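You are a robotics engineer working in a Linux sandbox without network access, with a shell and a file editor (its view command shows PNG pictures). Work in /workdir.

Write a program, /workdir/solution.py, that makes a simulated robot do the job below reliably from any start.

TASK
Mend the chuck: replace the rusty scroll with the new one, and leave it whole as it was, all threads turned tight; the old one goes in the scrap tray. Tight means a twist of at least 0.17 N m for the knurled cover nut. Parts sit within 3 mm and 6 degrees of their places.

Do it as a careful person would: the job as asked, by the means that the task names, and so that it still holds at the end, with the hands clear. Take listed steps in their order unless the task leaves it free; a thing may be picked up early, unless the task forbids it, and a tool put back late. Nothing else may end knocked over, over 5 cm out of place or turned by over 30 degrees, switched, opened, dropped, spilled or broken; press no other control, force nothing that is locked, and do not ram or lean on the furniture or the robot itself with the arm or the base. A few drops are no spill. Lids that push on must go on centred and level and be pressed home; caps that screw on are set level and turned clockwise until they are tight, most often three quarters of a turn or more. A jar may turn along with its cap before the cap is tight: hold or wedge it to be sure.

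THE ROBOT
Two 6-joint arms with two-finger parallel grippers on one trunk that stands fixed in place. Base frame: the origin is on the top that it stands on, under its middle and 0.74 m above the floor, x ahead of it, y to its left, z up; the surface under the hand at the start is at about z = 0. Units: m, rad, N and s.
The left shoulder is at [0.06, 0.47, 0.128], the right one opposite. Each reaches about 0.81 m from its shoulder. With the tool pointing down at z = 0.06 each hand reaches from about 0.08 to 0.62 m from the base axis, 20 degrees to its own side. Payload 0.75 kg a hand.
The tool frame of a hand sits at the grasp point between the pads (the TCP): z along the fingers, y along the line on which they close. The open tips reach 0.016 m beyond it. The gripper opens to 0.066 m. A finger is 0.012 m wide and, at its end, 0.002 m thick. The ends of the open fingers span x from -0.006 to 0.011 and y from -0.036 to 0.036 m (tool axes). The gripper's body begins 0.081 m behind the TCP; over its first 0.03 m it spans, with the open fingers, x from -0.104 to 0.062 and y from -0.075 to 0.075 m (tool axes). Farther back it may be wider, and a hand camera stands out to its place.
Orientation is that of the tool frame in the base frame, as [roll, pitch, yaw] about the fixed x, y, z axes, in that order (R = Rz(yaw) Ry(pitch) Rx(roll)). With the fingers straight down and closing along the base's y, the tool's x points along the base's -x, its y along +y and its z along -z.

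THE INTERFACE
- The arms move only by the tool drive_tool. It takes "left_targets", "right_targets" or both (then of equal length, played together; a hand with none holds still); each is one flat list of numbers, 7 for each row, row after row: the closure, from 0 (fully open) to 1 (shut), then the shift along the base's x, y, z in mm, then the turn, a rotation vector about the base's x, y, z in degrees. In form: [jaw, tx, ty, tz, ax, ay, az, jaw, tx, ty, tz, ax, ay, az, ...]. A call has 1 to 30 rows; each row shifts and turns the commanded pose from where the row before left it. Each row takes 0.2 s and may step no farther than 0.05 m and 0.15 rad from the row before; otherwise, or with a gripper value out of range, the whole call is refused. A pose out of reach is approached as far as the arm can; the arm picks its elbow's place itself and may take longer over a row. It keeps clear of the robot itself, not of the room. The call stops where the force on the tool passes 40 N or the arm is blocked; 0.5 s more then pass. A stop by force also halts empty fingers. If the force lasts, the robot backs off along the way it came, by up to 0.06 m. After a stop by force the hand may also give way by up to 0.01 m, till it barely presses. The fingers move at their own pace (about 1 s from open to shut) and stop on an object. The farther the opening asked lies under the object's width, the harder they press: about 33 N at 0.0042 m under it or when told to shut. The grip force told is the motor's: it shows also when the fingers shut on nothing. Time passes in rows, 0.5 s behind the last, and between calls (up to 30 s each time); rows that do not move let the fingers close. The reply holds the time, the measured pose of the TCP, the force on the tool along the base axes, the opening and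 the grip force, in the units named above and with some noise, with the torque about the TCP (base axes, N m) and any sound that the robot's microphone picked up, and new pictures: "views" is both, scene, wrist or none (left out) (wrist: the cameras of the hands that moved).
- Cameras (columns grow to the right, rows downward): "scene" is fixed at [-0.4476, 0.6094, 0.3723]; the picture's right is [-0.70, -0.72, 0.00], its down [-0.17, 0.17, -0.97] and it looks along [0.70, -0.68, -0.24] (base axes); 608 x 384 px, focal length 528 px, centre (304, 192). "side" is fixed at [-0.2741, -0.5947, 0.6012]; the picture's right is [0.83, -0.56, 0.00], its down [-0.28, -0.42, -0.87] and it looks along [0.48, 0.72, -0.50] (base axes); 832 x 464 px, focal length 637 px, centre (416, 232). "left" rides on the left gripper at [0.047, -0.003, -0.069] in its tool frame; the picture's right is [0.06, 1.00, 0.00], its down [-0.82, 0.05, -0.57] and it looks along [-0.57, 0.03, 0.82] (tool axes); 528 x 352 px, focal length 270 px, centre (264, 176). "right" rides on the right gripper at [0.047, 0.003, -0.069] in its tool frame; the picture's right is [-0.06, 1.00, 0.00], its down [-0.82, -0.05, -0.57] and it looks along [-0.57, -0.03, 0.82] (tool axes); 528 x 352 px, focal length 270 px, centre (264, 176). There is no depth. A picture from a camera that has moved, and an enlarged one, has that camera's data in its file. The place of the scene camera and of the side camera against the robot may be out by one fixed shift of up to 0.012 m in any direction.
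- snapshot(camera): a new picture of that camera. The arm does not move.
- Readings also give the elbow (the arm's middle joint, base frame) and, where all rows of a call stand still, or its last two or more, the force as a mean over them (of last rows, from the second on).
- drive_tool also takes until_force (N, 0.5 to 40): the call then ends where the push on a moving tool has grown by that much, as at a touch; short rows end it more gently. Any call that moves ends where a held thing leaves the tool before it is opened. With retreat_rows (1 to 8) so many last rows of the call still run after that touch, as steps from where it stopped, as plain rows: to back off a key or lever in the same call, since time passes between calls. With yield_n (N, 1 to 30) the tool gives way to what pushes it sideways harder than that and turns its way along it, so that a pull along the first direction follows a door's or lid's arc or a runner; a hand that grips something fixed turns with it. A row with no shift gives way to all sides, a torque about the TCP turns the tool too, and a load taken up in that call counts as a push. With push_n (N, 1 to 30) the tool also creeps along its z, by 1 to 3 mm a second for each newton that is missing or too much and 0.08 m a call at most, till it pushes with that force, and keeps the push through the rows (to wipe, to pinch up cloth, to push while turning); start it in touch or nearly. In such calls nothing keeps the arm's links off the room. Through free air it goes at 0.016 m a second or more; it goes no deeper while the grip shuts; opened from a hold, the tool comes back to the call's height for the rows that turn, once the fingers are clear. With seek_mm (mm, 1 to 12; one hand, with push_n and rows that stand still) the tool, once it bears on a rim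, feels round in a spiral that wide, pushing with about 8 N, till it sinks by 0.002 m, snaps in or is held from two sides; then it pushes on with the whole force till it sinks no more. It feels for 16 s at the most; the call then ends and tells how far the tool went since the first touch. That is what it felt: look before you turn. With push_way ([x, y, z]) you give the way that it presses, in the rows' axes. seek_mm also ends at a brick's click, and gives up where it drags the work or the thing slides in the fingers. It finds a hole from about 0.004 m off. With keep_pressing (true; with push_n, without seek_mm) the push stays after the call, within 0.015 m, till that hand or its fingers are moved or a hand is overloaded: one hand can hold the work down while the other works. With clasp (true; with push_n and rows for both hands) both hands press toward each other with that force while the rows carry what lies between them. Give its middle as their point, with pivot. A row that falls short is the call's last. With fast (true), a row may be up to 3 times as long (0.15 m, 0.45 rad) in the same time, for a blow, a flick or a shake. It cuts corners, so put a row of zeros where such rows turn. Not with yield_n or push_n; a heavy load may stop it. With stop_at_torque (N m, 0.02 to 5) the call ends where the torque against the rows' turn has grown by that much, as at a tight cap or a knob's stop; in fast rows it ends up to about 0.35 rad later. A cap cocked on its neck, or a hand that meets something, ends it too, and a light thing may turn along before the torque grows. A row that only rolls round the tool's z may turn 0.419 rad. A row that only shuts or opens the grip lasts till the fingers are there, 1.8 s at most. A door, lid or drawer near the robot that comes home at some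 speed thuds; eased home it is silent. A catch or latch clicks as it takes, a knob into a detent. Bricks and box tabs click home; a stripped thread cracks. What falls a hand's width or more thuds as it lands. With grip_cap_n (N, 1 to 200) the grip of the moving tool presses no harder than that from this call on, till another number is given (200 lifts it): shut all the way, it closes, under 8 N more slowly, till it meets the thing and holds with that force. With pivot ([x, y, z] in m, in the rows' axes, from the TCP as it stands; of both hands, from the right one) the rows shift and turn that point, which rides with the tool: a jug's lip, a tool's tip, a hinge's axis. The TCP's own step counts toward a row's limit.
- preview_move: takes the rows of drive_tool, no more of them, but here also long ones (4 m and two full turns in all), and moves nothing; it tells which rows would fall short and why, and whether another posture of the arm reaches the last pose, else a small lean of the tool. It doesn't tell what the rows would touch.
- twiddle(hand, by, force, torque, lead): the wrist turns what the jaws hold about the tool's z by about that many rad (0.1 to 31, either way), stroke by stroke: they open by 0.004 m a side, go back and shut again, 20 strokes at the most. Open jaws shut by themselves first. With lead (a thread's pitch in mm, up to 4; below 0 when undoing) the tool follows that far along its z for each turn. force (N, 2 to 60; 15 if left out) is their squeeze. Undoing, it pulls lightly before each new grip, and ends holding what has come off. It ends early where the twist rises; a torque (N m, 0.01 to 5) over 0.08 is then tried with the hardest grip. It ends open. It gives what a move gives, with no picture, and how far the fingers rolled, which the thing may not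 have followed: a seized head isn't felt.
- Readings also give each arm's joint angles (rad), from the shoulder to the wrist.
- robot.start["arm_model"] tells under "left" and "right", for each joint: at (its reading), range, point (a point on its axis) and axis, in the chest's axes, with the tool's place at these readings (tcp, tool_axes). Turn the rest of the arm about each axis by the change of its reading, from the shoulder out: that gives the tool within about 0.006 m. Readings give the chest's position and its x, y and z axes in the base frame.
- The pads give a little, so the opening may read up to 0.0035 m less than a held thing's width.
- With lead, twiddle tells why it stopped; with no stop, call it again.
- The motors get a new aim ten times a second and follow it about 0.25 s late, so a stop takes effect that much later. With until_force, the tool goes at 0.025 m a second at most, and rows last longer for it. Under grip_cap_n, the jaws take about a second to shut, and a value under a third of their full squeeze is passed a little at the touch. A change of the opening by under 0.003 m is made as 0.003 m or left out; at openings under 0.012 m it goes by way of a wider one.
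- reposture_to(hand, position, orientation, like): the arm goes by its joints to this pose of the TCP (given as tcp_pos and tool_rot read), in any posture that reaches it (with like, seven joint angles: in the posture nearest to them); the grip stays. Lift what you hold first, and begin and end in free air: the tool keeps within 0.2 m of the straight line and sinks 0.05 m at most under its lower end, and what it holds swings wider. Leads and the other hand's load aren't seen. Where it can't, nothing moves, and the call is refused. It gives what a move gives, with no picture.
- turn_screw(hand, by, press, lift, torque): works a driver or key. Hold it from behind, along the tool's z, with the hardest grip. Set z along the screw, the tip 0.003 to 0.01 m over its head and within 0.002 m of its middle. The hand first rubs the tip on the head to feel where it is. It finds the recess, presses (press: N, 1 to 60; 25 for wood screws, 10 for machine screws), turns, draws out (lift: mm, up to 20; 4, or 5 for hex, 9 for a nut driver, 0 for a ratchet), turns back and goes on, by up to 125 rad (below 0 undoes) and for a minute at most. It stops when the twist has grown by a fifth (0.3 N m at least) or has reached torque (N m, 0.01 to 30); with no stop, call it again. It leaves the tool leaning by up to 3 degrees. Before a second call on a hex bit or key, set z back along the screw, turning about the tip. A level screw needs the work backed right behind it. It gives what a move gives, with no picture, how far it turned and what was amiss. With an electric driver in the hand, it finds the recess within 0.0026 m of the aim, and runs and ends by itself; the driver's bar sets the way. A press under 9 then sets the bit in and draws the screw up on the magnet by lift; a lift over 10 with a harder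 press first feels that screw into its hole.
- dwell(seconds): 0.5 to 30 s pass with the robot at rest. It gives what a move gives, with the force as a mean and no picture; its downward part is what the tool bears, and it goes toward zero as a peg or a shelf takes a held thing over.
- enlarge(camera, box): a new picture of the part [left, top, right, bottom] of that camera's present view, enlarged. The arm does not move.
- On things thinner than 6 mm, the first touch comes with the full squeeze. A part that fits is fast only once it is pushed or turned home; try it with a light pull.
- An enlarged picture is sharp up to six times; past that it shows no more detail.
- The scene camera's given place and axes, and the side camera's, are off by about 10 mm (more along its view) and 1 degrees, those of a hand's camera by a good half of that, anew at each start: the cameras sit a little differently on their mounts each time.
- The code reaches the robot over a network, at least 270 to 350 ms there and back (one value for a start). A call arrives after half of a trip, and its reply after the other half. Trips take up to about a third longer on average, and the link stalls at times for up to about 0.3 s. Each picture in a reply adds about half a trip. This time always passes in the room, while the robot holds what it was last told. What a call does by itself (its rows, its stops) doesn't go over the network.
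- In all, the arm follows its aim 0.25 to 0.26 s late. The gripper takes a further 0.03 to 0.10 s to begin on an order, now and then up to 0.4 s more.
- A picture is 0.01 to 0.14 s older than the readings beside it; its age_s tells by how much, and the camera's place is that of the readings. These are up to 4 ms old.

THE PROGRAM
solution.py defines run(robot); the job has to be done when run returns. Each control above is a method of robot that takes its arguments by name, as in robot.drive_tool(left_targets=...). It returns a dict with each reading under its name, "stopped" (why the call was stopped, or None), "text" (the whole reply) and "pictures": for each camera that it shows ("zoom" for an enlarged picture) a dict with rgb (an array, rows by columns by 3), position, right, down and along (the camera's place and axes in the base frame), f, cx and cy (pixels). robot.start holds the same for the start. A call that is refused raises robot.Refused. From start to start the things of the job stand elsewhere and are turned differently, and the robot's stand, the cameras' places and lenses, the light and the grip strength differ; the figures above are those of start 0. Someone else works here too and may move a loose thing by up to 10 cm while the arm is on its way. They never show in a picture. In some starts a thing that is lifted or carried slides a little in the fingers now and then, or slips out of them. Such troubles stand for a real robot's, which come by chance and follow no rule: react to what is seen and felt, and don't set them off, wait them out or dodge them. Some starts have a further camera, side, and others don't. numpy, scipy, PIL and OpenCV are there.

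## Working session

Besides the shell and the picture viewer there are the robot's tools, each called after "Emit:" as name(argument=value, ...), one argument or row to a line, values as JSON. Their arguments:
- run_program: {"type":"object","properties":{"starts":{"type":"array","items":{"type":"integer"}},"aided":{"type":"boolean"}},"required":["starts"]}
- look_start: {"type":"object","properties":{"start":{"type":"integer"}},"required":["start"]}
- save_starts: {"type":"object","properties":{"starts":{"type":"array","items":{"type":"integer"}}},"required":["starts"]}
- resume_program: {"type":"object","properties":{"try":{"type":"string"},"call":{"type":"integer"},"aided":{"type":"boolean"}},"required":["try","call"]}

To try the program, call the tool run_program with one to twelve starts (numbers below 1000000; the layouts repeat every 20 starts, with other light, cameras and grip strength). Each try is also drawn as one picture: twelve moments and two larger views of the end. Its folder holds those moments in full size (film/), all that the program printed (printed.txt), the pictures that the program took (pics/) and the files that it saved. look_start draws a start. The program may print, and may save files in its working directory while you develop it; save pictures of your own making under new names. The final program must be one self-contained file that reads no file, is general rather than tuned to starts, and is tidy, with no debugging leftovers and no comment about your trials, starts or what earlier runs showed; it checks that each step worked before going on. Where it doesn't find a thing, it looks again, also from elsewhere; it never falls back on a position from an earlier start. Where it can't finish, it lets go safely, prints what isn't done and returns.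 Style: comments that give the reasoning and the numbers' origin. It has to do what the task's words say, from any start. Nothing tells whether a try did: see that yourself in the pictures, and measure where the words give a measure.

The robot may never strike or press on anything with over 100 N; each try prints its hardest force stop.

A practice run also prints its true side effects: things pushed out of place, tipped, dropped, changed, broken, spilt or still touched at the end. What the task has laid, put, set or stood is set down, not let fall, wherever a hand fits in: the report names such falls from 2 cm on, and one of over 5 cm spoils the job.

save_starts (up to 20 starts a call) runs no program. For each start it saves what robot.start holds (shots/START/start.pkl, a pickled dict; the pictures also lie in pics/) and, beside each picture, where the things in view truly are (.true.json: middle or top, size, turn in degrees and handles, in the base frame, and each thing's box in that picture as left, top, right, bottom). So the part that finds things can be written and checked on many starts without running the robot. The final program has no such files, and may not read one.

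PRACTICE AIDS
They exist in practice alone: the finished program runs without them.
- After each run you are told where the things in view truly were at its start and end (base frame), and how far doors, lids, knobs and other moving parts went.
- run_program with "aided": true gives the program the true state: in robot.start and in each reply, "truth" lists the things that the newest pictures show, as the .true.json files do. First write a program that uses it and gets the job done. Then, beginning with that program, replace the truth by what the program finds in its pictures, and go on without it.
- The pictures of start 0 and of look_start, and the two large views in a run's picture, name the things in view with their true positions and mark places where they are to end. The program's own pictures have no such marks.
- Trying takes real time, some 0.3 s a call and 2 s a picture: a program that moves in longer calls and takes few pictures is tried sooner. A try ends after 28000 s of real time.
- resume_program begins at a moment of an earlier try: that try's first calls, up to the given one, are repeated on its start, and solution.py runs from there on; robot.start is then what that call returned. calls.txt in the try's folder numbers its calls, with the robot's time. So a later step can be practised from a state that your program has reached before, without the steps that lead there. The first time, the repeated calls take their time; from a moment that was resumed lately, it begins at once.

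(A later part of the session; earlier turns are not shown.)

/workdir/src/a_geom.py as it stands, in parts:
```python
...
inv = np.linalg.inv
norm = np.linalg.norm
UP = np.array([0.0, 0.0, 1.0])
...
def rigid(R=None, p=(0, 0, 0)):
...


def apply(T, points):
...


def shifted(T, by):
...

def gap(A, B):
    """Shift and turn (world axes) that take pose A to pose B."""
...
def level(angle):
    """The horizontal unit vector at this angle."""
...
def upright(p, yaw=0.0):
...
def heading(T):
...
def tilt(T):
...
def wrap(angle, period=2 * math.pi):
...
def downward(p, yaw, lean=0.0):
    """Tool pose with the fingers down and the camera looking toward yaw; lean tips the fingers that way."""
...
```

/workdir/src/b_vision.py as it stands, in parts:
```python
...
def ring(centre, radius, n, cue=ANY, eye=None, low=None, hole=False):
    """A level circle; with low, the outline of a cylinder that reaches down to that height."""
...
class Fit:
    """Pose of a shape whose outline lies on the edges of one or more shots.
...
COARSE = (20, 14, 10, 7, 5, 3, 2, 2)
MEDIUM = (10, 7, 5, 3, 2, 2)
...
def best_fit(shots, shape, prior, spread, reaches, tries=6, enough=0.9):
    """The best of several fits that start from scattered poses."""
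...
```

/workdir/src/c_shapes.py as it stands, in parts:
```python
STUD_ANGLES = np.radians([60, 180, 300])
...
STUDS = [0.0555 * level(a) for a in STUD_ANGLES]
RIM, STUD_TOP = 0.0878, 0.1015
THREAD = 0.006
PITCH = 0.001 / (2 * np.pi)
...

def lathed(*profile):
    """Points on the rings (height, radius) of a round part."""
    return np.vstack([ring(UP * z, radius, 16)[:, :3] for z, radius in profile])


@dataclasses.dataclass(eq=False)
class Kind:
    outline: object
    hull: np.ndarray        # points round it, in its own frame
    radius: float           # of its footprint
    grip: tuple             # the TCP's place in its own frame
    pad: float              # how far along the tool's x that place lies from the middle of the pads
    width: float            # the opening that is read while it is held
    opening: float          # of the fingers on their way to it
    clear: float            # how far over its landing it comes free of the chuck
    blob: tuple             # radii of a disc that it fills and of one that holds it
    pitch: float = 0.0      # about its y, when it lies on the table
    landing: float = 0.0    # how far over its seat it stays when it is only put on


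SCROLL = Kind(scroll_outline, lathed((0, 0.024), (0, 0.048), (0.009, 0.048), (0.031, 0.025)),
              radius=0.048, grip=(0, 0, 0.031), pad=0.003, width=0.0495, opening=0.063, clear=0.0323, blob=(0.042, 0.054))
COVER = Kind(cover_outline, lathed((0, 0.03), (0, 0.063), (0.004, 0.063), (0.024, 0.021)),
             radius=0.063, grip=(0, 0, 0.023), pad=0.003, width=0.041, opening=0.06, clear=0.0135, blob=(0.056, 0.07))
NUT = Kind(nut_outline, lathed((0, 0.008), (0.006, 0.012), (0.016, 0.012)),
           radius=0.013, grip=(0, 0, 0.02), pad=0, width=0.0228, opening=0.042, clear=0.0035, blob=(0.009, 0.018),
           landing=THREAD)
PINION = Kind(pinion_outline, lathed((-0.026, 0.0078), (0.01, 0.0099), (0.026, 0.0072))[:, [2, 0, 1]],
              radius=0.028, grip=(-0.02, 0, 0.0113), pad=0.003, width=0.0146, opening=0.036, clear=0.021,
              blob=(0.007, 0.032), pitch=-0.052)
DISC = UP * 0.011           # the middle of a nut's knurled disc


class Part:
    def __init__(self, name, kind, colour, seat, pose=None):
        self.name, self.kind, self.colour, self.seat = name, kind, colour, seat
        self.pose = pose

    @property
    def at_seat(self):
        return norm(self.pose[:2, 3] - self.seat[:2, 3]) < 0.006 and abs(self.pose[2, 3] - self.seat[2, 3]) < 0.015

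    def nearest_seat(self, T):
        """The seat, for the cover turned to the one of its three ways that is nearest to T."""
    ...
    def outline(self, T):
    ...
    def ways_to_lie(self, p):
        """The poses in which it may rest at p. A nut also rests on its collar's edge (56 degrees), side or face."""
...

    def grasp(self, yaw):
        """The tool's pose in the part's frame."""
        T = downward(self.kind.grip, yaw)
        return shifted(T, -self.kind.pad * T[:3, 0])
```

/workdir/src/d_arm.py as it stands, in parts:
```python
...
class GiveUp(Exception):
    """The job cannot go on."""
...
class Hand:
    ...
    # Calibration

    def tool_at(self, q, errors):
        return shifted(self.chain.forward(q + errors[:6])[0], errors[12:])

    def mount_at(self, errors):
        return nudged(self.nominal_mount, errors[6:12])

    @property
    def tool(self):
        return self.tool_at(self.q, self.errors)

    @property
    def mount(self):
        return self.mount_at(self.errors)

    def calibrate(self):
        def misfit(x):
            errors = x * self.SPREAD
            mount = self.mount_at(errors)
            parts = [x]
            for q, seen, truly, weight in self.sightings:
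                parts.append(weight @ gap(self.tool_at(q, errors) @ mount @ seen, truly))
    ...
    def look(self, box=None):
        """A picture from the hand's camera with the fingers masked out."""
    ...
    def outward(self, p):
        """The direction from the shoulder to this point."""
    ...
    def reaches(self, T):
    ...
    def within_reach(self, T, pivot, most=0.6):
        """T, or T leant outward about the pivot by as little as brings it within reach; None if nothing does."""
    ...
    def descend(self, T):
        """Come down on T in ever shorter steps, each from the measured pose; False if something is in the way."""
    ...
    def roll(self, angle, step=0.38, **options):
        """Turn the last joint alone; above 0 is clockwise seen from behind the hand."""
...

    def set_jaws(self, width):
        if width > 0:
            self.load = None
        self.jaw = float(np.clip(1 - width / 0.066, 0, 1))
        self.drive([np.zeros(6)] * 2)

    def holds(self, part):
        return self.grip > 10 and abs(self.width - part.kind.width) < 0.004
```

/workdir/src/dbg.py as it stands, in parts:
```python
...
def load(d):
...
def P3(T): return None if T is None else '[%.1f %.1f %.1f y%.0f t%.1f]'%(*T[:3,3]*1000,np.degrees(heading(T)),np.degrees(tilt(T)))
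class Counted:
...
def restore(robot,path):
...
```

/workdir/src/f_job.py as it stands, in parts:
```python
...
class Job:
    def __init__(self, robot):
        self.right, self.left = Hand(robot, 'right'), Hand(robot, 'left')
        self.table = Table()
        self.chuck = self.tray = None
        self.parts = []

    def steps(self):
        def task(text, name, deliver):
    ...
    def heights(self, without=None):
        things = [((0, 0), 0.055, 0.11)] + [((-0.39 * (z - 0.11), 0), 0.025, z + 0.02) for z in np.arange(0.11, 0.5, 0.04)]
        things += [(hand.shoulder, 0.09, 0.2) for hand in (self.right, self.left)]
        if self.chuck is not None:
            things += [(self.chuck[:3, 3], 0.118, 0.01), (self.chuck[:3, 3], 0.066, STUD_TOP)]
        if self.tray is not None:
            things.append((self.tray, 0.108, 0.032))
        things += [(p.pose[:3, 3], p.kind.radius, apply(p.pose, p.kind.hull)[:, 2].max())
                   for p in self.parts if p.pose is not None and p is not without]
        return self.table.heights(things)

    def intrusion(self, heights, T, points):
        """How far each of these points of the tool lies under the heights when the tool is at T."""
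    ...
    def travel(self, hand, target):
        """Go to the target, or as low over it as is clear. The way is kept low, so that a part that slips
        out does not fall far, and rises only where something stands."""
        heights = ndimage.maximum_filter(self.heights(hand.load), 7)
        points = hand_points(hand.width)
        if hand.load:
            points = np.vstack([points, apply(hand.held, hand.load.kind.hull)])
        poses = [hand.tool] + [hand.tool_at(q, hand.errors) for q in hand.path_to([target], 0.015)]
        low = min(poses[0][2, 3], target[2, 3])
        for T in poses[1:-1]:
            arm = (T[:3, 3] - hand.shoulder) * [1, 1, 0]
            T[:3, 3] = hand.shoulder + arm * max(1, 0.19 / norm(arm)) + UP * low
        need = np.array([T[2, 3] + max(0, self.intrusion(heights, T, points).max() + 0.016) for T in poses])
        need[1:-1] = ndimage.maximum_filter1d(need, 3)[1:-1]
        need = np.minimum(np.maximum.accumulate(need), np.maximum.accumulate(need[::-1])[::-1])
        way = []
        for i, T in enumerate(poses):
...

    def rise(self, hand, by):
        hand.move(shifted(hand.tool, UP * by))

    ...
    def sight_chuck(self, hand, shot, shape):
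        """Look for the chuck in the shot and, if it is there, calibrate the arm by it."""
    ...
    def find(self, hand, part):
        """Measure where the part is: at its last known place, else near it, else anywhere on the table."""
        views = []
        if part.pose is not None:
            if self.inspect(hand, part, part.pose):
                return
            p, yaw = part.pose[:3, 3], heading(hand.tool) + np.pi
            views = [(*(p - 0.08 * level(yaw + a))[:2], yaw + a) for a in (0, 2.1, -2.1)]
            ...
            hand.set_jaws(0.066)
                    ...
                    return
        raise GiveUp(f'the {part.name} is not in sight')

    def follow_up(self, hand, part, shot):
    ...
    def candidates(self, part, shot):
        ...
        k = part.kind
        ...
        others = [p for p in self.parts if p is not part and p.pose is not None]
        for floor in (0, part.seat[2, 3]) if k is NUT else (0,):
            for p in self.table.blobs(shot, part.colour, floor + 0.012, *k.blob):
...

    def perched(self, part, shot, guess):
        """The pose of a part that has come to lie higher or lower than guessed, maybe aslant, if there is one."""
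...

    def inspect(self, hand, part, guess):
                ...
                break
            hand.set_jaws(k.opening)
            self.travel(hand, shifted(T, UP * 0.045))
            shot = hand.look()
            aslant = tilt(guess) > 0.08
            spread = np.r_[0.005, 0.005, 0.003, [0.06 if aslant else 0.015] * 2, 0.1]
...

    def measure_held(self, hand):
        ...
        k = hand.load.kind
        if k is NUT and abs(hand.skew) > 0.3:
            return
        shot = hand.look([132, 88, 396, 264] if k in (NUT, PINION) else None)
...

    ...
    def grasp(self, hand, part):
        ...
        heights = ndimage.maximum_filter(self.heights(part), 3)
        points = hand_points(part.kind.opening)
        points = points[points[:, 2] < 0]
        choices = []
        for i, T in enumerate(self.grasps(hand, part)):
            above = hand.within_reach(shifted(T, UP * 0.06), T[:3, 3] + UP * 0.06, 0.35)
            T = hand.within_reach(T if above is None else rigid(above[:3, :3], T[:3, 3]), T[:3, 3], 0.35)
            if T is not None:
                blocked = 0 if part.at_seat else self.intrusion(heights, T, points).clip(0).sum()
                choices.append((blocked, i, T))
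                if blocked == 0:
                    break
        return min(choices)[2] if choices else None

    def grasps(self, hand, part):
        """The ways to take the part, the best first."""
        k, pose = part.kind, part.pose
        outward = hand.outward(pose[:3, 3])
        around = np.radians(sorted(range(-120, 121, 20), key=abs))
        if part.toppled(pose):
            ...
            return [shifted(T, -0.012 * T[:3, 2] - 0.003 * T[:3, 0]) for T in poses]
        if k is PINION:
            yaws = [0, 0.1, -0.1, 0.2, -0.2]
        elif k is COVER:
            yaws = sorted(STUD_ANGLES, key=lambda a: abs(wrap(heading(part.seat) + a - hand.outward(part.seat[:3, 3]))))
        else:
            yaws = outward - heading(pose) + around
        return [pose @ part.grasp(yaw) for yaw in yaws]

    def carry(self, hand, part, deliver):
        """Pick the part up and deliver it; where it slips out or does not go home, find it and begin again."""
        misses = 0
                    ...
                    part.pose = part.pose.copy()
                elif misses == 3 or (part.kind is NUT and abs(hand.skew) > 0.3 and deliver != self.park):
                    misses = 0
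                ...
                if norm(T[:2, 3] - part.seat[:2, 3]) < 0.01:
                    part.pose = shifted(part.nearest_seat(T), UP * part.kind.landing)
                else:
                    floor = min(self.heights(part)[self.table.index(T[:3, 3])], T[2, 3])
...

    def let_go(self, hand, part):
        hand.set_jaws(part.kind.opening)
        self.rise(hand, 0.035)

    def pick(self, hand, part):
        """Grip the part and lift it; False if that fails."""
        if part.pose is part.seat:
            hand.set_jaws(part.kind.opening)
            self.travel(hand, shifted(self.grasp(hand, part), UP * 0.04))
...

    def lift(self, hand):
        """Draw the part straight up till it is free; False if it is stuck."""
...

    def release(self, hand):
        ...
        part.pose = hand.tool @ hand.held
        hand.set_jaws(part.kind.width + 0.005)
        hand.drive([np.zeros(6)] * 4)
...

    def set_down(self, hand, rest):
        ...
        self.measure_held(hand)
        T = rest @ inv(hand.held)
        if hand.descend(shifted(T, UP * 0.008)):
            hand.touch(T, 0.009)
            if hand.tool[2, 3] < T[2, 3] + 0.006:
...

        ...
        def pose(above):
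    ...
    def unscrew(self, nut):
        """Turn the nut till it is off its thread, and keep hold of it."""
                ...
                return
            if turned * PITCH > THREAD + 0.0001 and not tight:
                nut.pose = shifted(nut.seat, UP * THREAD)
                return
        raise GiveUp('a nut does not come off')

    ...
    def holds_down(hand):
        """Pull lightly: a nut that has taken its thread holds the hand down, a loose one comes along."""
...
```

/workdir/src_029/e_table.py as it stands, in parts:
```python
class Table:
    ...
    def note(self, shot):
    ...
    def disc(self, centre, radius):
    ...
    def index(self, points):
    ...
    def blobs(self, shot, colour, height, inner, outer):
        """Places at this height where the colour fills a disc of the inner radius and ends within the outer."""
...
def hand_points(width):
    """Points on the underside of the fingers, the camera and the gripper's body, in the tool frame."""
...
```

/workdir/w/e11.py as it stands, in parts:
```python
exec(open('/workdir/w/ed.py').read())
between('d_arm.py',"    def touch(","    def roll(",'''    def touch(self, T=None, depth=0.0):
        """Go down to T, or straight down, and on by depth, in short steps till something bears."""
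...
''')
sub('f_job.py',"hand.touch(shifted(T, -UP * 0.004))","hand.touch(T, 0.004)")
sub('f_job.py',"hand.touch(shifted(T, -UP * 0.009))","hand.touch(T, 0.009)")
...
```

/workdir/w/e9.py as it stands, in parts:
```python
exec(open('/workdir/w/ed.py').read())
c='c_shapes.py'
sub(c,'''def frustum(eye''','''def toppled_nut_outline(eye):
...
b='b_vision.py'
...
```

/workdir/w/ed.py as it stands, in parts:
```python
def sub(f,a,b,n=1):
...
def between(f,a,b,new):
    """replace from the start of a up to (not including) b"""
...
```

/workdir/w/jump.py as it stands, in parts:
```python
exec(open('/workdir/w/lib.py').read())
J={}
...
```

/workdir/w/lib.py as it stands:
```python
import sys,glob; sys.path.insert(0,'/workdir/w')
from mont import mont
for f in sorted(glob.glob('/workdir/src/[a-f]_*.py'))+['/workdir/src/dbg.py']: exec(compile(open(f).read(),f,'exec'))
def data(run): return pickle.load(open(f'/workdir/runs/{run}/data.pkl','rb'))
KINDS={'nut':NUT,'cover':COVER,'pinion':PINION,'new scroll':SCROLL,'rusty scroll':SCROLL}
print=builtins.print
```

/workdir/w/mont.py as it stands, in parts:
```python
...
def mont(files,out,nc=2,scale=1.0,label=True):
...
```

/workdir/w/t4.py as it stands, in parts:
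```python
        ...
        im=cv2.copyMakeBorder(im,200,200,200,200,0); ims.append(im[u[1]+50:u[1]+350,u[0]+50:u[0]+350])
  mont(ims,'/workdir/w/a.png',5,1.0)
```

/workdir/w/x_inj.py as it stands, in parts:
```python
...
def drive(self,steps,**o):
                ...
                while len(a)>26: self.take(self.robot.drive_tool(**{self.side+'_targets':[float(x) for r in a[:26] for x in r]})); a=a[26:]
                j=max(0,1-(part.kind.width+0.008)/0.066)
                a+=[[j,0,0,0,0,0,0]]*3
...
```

View /workdir/runs/037_start57/film.png

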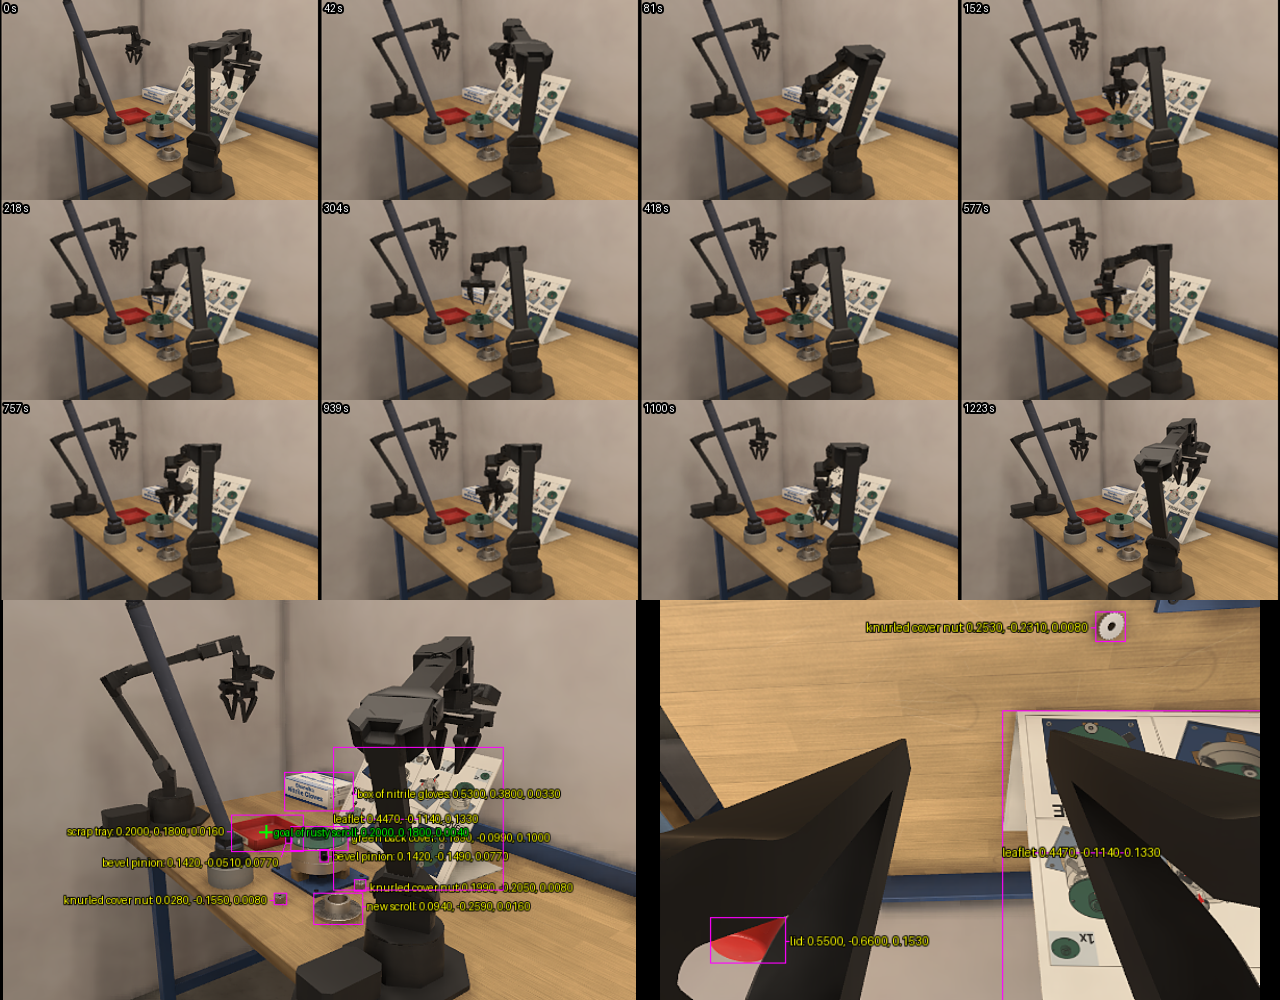

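```bash
cd /workdir && python3 - <<'E'
exec(open('/workdir/w/lib.py').read())
ims=[]
for run,idx in (('037_start55',(30,31,32)),('037_start56',(28,29)),('037_start58',(29,30)),('037_start43',(75,76))):
    D,kw=data(run)
    for i in idx:
        d=D[i]; v=load(d); im=cv2.resize(np.ascontiguousarray(v.rgb[...,::-1]),(528,352)); cv2.putText(im,'%s %d %s'%(run[-2:],i,d['tag']),(3,16),0,0.6,(0,255,255),2); ims.append(im)
mont(ims,'/workdir/w/a.png',3,0.8)
E
```

```text
(no output)
```

View /workdir/w/a.png

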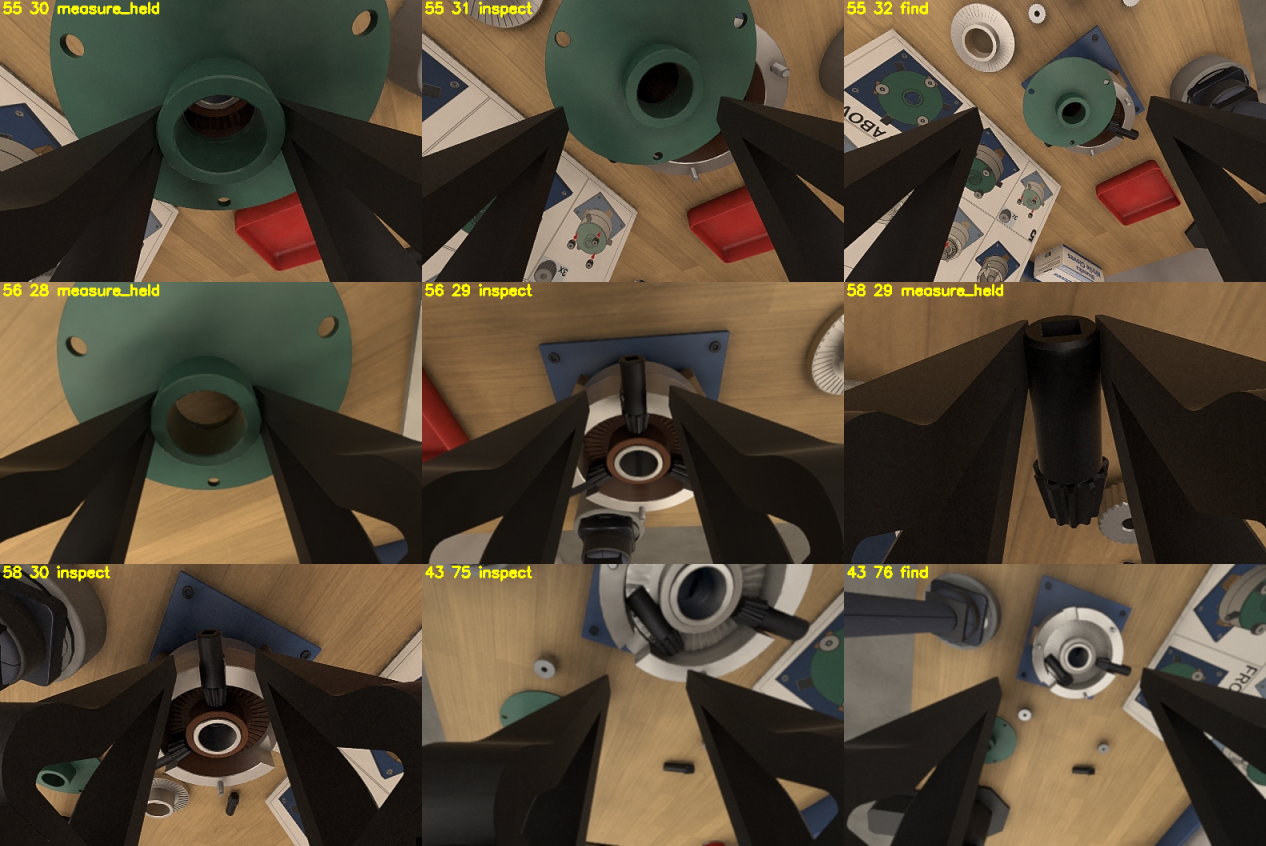

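```bash
cd /workdir && cat > w/t_cov.py <<'E'
exec(open('/workdir/w/lib.py').read())
class R: pass
D,kw=data('037_start55'); rb=Counted.__new__(Counted); n,i,job=restore(rb,'037_start55/cp_5.pkl')
part=job.cover; print(P3(job.chuck))
for i in (31,32,33):
    v=load(D[i]); t0=time.time()
    B=job.table.blobs(v,'green',0.104,*COVER.blob); print(i,[b.round(3) for b in B],[ (t['centre'],t['tilt']) for t in D[i]['truth'] if 'green' in t['name']])
    for p in B[:1]:
        for z in (0.092,0.1):
          fits=[Fit([v],COVER.outline,T,[0.008,0.008,0.008,0.15,0.15,0.2],COARSE) for T in part.ways_to_lie(p+UP*z)]
          print(z,[round(f.score,2) for f in fits],P3(max(fits,key=lambda f:f.score).T),'%.1fs'%(time.time()-t0))
g=upright([0.173,-0.1482,0.1015],-0.02); v=load(D[31])
for z in (-0.007,0,0.007):
    f=best_fit([v],COVER.outline,shifted(g,UP*z),np.array([0.012,0.012,0.005,0.15,0.15,0.15]),COARSE,tries=8); print(z,f.score,P3(f.T))
E
python3 w/t_cov.py
```

```text
[157.8 -97.6 0.0 y2 t0.0]
31 [array([ 0.172, -0.14 ,  0.   ])] [([0.177, -0.142, 0.11], 9)]
0.092 [0.84, 0.78, 0.77, 0.74, 0.9, 0.9, 0.76, 0.78, 0.78, 0.78, 0.84] [168.1 -139.5 98.5 y-0 t9.1] 0.5s
0.1 [0.84, 0.78, 0.77, 0.73, 0.9, 0.91, 0.76, 0.78, 0.78, 0.78, 0.84] [168.1 -139.5 98.5 y-0 t9.1] 0.8s
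32 [array([ 0.172, -0.14 ,  0.   ]), array([ 0.332, -0.248,  0.   ])] [([0.177, -0.142, 0.11], 9)]
0.092 [0.8, 0.8, 0.78, 0.85, 0.95, 0.94, 0.95, 0.94, 0.79, 0.79, 0.8] [169.2 -139.3 98.7 y-0 t9.1] 0.5s
0.1 [0.8, 0.79, 0.78, 0.94, 0.95, 0.94, 0.94, 0.94, 0.79, 0.8, 0.8] [169.2 -139.3 98.7 y-0 t9.1] 0.9s
33 [array([ 0.172, -0.14 ,  0.   ])] [([0.177, -0.142, 0.11], 9)]
0.092 [0.73, 0.75, 0.75, 0.91, 0.91, 0.91, 0.91, 0.79, 0.74, 0.74, 0.73] [169.0 -138.5 98.0 y-0 t9.1] 0.5s
0.1 [0.73, 0.75, 0.75, 0.78, 0.91, 0.91, 0.91, 0.91, 0.74, 0.74, 0.73] [169.0 -138.5 98.1 y-0 t9.1] 0.8s
-0.007 0.4350282485875706 [173.0 -138.8 93.9 y5 t5.4]
0 0.39655172413793105 [169.8 -143.2 99.8 y-3 t6.3]
0.007 0.4161849710982659 [169.9 -143.3 99.6 y3 t6.3]
```

```bash
cd /workdir && cp -r src src_037 && cat > w/e12.py <<'E'
exec(open('/workdir/w/ed.py').read())
between('c_shapes.py',"def lathed(","class Part:",'''@dataclasses.dataclass(eq=False)
class Kind:
    outline: object
    profile: tuple          # (place along the axis, radius) of the rings that bound it
    radius: float           # of its footprint
    grip: tuple             # the TCP's place in its own frame
    pad: float              # how far along the tool's x that place lies from the middle of the pads
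    widths: tuple           # the openings that are read while it is held, the proper one first
    opening: float          # of the fingers on their way to it
    clear: float            # how far over its landing it comes free of the chuck
    blob: tuple             # radii of a disc that it fills and of one that holds it
    axis: int = 2           # of its frame, round which it is turned
    pitch: float = 0.0      # about its y, when it lies on the table
    landing: float = 0.0    # how far over its seat it stays when it is only put on

    @functools.cached_property
    def hull(self):
        points = np.vstack([ring(UP * z, radius, 16)[:, :3] for z, radius in self.profile])
        return np.roll(points, self.axis + 1, axis=1)


SCROLL = Kind(scroll_outline, ((0, 0.024), (0, 0.048), (0.009, 0.048), (0.031, 0.025)), radius=0.048,
              grip=(0, 0, 0.031), pad=0.003, widths=(0.0495,), opening=0.063, clear=0.0323, blob=(0.042, 0.054))
COVER = Kind(cover_outline, ((0, 0.03), (0, 0.063), (0.004, 0.063), (0.024, 0.021)), radius=0.063,
             grip=(0, 0, 0.023), pad=0.003, widths=(0.041,), opening=0.06, clear=0.0135, blob=(0.056, 0.07))
NUT = Kind(nut_outline, ((0, 0.008), (0.006, 0.012), (0.016, 0.012)), radius=0.013,
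           grip=(0, 0, 0.02), pad=0, widths=(0.0228,), opening=0.042, clear=0.0035, blob=(0.009, 0.018), landing=THREAD)
PINION = Kind(pinion_outline, ((-0.026, 0.0078), (-0.014, 0.0078), (-0.002, 0.0078), (0.01, 0.0099), (0.026, 0.0072)),
              radius=0.028, grip=(-0.02, 0, 0.0113), pad=0.003, widths=(0.0146, 0.051), opening=0.036, clear=0.021,
              blob=(0.007, 0.032), axis=0, pitch=-0.052)
DISC = UP * 0.011           # the middle of a nut's knurled disc


''')
between('c_shapes.py',"    def grasp(self, yaw):",None,'''    def discs(self):
        """The part as discs (middle, radius, top) for the height map."""
        axis = self.pose[:3, self.kind.axis]
        middles = [(self.pose[:3, 3] + along * axis, radius) for along, radius in self.kind.profile]
        return [(p, radius, p[2] + radius * norm(axis[:2])) for p, radius in middles]

    def grasp(self, yaw, lean=0.0):
        """The tool's pose in the part's frame. A pinion is taken by its tail or, a quarter turn off, by its ends."""
        T = downward(np.multiply(self.kind.grip, [math.cos(yaw) ** 2, 1, 1]) - UP * 0.01, yaw, lean)
        return shifted(T, -self.kind.pad * T[:3, 0] - 0.01 * T[:3, 2])

    def opening(self, T):
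        """How far the fingers open to take it with the tool at T."""
        return 0.066 if self.kind is PINION and abs(T[:3, 1] @ self.pose[:3, 0]) > 0.7 else self.kind.opening


''')
sub('d_arm.py',"return self.grip > 10 and abs(self.width - part.kind.width) < 0.004","return self.grip > 10 and any(abs(self.width - width) < 0.004 for width in part.kind.widths)")
sub('d_arm.py',"    def set_jaws(self",'''    @property
    def awkward(self):
        """Whether the part is held too far from the proper way to be put in."""
        k = self.load.kind
        return self.held[0, 0] > -0.93 if k is PINION else abs(self.skew) > (0.12 if k is NUT else 0.3)

    def set_jaws(self''')
sub('f_job.py',"        self.parts = []\n","        self.parts = []\n        self.barred = []        # grasps on the way to which the hand met something\n")
sub('f_job.py',"(self.chuck[:3, 3], 0.118, 0.01)","(self.chuck[:3, 3], 0.118, 0.004)")
between('f_job.py',"        things += [(p.pose[:3, 3], p.kind.radius","        return self.table.heights",'''        things += [disc for p in self.parts if p.pose is not None and p is not without for disc in p.discs()]
''')
sub('f_job.py',"        low = min(poses[0]",'''        if hand.load and hand.load.kind is PINION:
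            poses = self.round_chuck(poses, hand.held)
        low = min(poses[0]''')
sub('f_job.py',"    def rise(self",'''    def round_chuck(self, poses, held):
        """Bend a way that crosses the open chuck round its front: no finger gets at a pinion that falls inside."""
        c = self.chuck[:3, 3]
        places = np.array([(T @ held)[:3, 3] for T in poses]) * [1, 1, 0]
        if norm(places - c, axis=1).min() > 0.05:
            return poses
        ends = [math.atan2(*(p - c)[1::-1]) for p in places[[0, -1]]]
        corners = np.array([places[0], *(c + 0.08 * level(a) for a in np.linspace(*ends, 12)), places[-1]])
        along = np.r_[0, np.cumsum(norm(np.diff(corners, axis=0), axis=1))]
        bent = np.transpose([np.interp(np.linspace(0, along[-1], len(poses)), along, x) for x in corners.T])
        return [shifted(T, by) for T, by in zip(poses, bent - places)]

    def rise(self''')
sub('f_job.py',"""                    return
        raise GiveUp(f'the {part.name} is not in sight')""","""                    return
        if part.kind is not PINION or norm(part.pose[:3, 3] - part.seat[:3, 3]) > 0.06:
            raise GiveUp(f'the {part.name} is not in sight')
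        part.pose = part.seat""")
between('f_job.py',"        for floor in (0, part.seat[2, 3])","    def perched(",'''        tip = 0.02 if k in (NUT, PINION) else 0.12
        for floor in (0, LID):
            for p in self.table.blobs(shot, part.colour, floor + 0.012, *k.blob):
                p = p + UP * floor
                on_chuck = norm(p[:2] - self.chuck[:2, 3]) < 0.065
                if (on_chuck != (floor > 0) or heights[self.table.index(p)] > floor + 2 * k.radius + 0.01
                        or any(norm(other.pose[:3, 3] - p) < 0.6 * other.kind.radius + 0.007
                               for other in others if floor == 0 or other.kind is k)):
                    continue
                fits = [Fit([shot], part.outline(T), T, [0.006] * 3 + [tip, tip, 0.2], MEDIUM) for T in part.ways_to_lie(p)]
                fit = max(fits, key=lambda f: f.score * (f.points > 50))
                if fit.score > 0.68 and fit.points > 50:
                    yield shifted(fit.T, UP * (floor - apply(fit.T, k.hull)[:, 2].min()))

''')
sub('c_shapes.py',"RIM, STUD_TOP = 0.0878, 0.1015","RIM, LID, STUD_TOP = 0.0878, 0.092, 0.1015")
sub('f_job.py',"            hand.set_jaws(k.opening)\n            self.travel(hand, shifted(T, UP * 0.045))\n            shot = hand.look()\n","            hand.set_jaws(part.opening(T))\n            self.travel(hand, shifted(T, UP * 0.045))\n            shot = hand.look()\n            self.table.note(shot)\n")
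sub('f_job.py',"        if k is NUT and abs(hand.skew) > 0.3:\n","        if (k is NUT and abs(hand.skew) > 0.3) or (k is PINION and hand.held[0, 0] > -0.5):\n")
between('f_job.py',"        points = hand_points(part.kind.opening)\n        points = points[points[:, 2] < 0]","    def grasps(",'''        choices = []
        for i, T in enumerate(self.grasps(hand, part)):
            above = hand.within_reach(shifted(T, UP * 0.06), T[:3, 3] + UP * 0.06, 0.35)
            T = hand.within_reach(T if above is None else rigid(above[:3, :3], T[:3, 3]), T[:3, 3], 0.35)
            if T is None:
                continue
            if part.at_seat:
                return T
            cost = (self.intrusion(heights, T, hand_points(part.opening(T))) - 0.002).clip(0).sum()
            cost += 0.03 * sum(norm(gap(T, B) * np.repeat([30, 1], 3)) < 0.5 for B in self.barred)
            if cost == 0:
                return T
            choices.append((cost, i, T))
        return min(choices)[2] if choices else None

''')
between('f_job.py',"        if k is PINION:\n            yaws = [0, 0.1","    def carry(",'''        if k is PINION:
            yaws = [0, 0.1, -0.1, 0.2, -0.2, np.pi / 2, -np.pi / 2, np.pi]
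        elif k is COVER:
            yaws = sorted(STUD_ANGLES, key=lambda a: abs(wrap(heading(part.seat) + a - hand.outward(part.seat[:3, 3]))))
        else:
            yaws = outward - heading(pose) + around
        leans = (0, 0.25, -0.25, 0.5, -0.5) if k in (NUT, PINION) else (0,)
        return [pose @ part.grasp(yaw, lean) for lean in leans for yaw in yaws]

''')
sub('f_job.py',"around = np.radians(sorted(range(-120, 121, 20), key=abs))","around = np.radians(sorted(range(-160, 161, 20), key=abs))")
sub('f_job.py',"(part.kind is NUT and abs(hand.skew) > 0.3 and deliver != self.park)","(hand.awkward and deliver != self.park)")
sub('f_job.py',"""                    part.pose = shifted(part.nearest_seat(T), UP * part.kind.landing)
""","""                    part.pose = part.seat if part.kind is PINION else shifted(part.nearest_seat(T), UP * part.kind.landing)
""")
sub('f_job.py',"        hand.set_jaws(part.kind.opening)\n        self.rise(hand, 0.035)","        hand.set_jaws(max(part.kind.opening, min(0.066, hand.width + 0.008)))\n        self.rise(hand, 0.035)")
between('f_job.py',"        if part.pose is part.seat:\n            hand.set_jaws(part.kind.opening)","    def lift(",'''        if part.pose is not part.seat:
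            self.find(hand, part)
        T = self.grasp(hand, part)
        if part.pose is part.seat or norm(gap(hand.tool, T)[3:]) > 0.3:
            hand.set_jaws(part.opening(T))
            self.travel(hand, shifted(T, UP * 0.04))
        if part.pose is part.seat and hand is self.left:
            self.sight_chuck(hand, hand.look(), open_chuck)
        if part.kind is NUT and part.at_seat:
            self.unscrew(part)
        elif hand.descend(T):
            hand.set_jaws(0)
        elif hand.tool[2, 3] > T[2, 3] + 0.002:
            self.barred.append(T)
        if not hand.holds(part):
            return False
        held = inv(hand.tool) @ part.pose
        held[1, 3] = 0
        if part.kind is PINION and abs(held[1, 0]) < 0.7:
            shaft = held[:3, 0] * [1, 0, 1] / norm(held[::2, 0])
            across = np.array([0, np.sign(held[1, 1]), 0])
            held[:3, :3] = np.c_[shaft, across, np.cross(shaft, across)]
        hand.load, hand.held = part, held
        if part.pose[2, 3] < 0.02:
            self.table.bare |= self.table.disc(part.pose[:3, 3], part.kind.radius + 0.008)
        return self.lift(hand)

''')
sub('f_job.py',"hand.set_jaws(part.kind.width + 0.005)","hand.set_jaws(hand.width + 0.005)")
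sub('f_job.py',"""                    T = rest @ inv(hand.held)
                    if self.intrusion(heights, T, points).max() < -0.005 and hand.reaches(T):
""","""                    poses = [rest @ inv(hand.held)] + [rest @ part.grasp(0)] * (k is PINION)
                    if all(self.intrusion(heights, T, points).max() < -0.005 and hand.reaches(T) for T in poses):
""")
between('f_job.py',"            if turned * PITCH > THREAD + 0.0001 and not tight:","        raise GiveUp('a nut does not come off')",'''            z = hand.tool[2, 3]
            if (turned * PITCH > THREAD + 0.0001 and not tight) if nut.pose is nut.seat else not self.holds_down(hand):
                nut.pose = shifted(nut.seat, UP * (THREAD + hand.tool[2, 3] - z))
                return
''')
E
python3 w/e12.py; sed -i 's/part.kind.width+0.008/self.width+0.008/' w/x_inj.py; grep -n 'kind.width\b\|k.width\b\|lathed' src/*.py; cat > w/t_g.py <<'E'
exec(open('/workdir/w/lib.py').read())
rb=Counted.__new__(Counted)
print(PINION.hull.min(0),PINION.hull.max(0),NUT.hull.max(0)); print(Part('n',NUT,'',None).grasp(0.3)[:3,3],Part('n',PINION,'',None).grasp(0)[:3,3],Part('n',PINION,'',None).grasp(1.57,0.5)[:3,3])
for run,step,pi in (('037_start40',7,5),('037_start52',13,6),('037_start57',4,2)):
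    D,kw=data(run); n,i,job=restore(rb,f'{run}/cp_{step}.pkl'); job.barred=[]
    part=job.parts[pi]; part.pose=[d for d in D if 'fit' in d][-1]['fit']; h=job.right
    for k in range(4):
        t0=time.time(); T=job.grasp(h,part); H=ndimage.maximum_filter(job.heights(part),3)
        print(run,part.name,P3(part.pose),'yaw %.0f lean %.0f'%(np.degrees(wrap(heading(T)+np.pi-heading(part.pose))),np.degrees(np.pi-tilt(T))),'intr %.1f'%(job.intrusion(H,T,hand_points(part.opening(T))).max()*1000),'%.1fs'%(time.time()-t0)); job.barred.append(T)
E
python3 w/t_g.py
```

```text
[-0.026  -0.0097 -0.0097] [0.026  0.0097 0.0097] [0.0118 0.0118 0.016 ]
[0.   0.   0.02] [-0.017   0.      0.0113] [-0.     -0.0022  0.0115]
037_start40 pinion [219.7 -261.7 11.5 y-56 t2.0] yaw -90 lean 2 intr -5.6 0.1s
037_start40 pinion [219.7 -261.7 11.5 y-56 t2.0] yaw 91 lean 14 intr -5.5 0.1s
037_start40 pinion [219.7 -261.7 11.5 y-56 t2.0] yaw -180 lean 31 intr 2.3 0.3s
037_start40 pinion [219.7 -261.7 11.5 y-56 t2.0] yaw -11 lean 27 intr 2.4 0.3s
037_start52 pinion [340.5 -553.5 9.2 y-43 t0.6] yaw 0 lean 1 intr -0.7 0.1s
037_start52 pinion [340.5 -553.5 9.2 y-43 t0.6] yaw 90 lean 1 intr -0.9 0.1s
037_start52 pinion [340.5 -553.5 9.2 y-43 t0.6] yaw -180 lean 1 intr -0.7 0.1s
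037_start52 pinion [340.5 -553.5 9.2 y-43 t0.6] yaw -90 lean 14 intr -0.8 0.1s
037_start57 nut [203.1 -205.7 -3.6 y-129 t0.7] yaw 91 lean 29 intr 1.2 0.5s
037_start57 nut [203.1 -205.7 -3.6 y-129 t0.7] yaw 51 lean 29 intr 1.1 0.5s
037_start57 nut [203.1 -205.7 -3.6 y-129 t0.7] yaw -89 lean 14 intr 4.1 0.5s
037_start57 nut [203.1 -205.7 -3.6 y-129 t0.7] yaw -169 lean 15 intr 4.5 0.5s
```

```bash
cd /workdir && cat mk.sh && wc -l src/*.py && cat w/x_inj.py && cat w/sum.sh
```

```text
#!/bin/bash
# usage: mk.sh ["python line" ...]   (debug build)
cd /workdir; cat src/[a-f]_*.py src/dbg.py > solution.py; for l in "$@"; do if [ -f "$l" ]; then cat "$l"; else echo "$l"; fi >> solution.py; done; python3 -m py_compile solution.py
   80 src/a_geom.py
  196 src/b_vision.py
  193 src/c_shapes.py
  298 src/d_arm.py
  114 src/dbg.py
   64 src/e_table.py
  686 src/f_job.py
 1631 total
# practice only: let go of the carried part at random low moments
import random
INJ={'job':None,'n':{}}; RATE=(0.010,0.035)
_init=Job.__init__
def init(self,robot): _init(self,robot); INJ['job']=self; random.seed(int(self.right.q.sum()*1e6)+int(robot.start['pictures']['right']['rgb'].sum()))
Job.__init__=init
_drive=Hand.drive
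def drive(self,steps,**o):
    job=INJ['job']; part=self.load
    if part and not o and self.jaw==1 and INJ['n'].get(id(part),0)<2:
        T=self.tool; H=None
        for k,s in enumerate(steps):
            T=nudged(T,s); P=T@self.held; low=apply(P,part.kind.hull)[:,2].min()
            d=norm(P[:2,3]-job.chuck[:2,3]); over=d<0.0625
            floor=(part.seat[2,3]-0.008*(part.kind is PINION)+part.kind.landing if norm(P[:2,3]-part.seat[:2,3])<0.006 else 0.088) if over else 0
            if s[:3].any() and 0.006<low-floor<0.048 and random.random()<RATE[int(d<0.12)]:
                INJ['n'][id(part)]=INJ['n'].get(id(part),0)+1
                log('INJECT',part.name,'at r%.0f seat%.0f fall%.0f'%(d*1000,norm(P[:2,3]-part.seat[:2,3])*1000,(low-floor)*1000))
                a=[[1.0,*(s[:3]*1000),*np.degrees(s[3:])] for s in steps[:k+1]][-60:]
                while len(a)>26: self.take(self.robot.drive_tool(**{self.side+'_targets':[float(x) for r in a[:26] for x in r]})); a=a[26:]
                j=max(0,1-(self.width+0.008)/0.066)
                a+=[[j,0,0,0,0,0,0]]*3
                self.take(self.robot.drive_tool(**{self.side+'_targets':[float(x) for r in a for x in r]}))
                self.take(self.robot.drive_tool(**{self.side+'_targets':[j,0,0,0,0,0,0]*2}))
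                return _drive(self,[np.zeros(6)]*2)
    return _drive(self,steps,**o)
Hand.drive=drive
#!/bin/bash
# usage: sum.sh 029
for d in /workdir/runs/$1_*; do echo "--- $(basename $d)"; grep -E 'INJECT|FAIL|STOP stop|STUCK|HEARD|slipped|GIVEUP|CRASH|DONE|The ' $d/log.txt | grep -v 'sight_chuck FAIL' | cut -c1-${2:-150}; done
```

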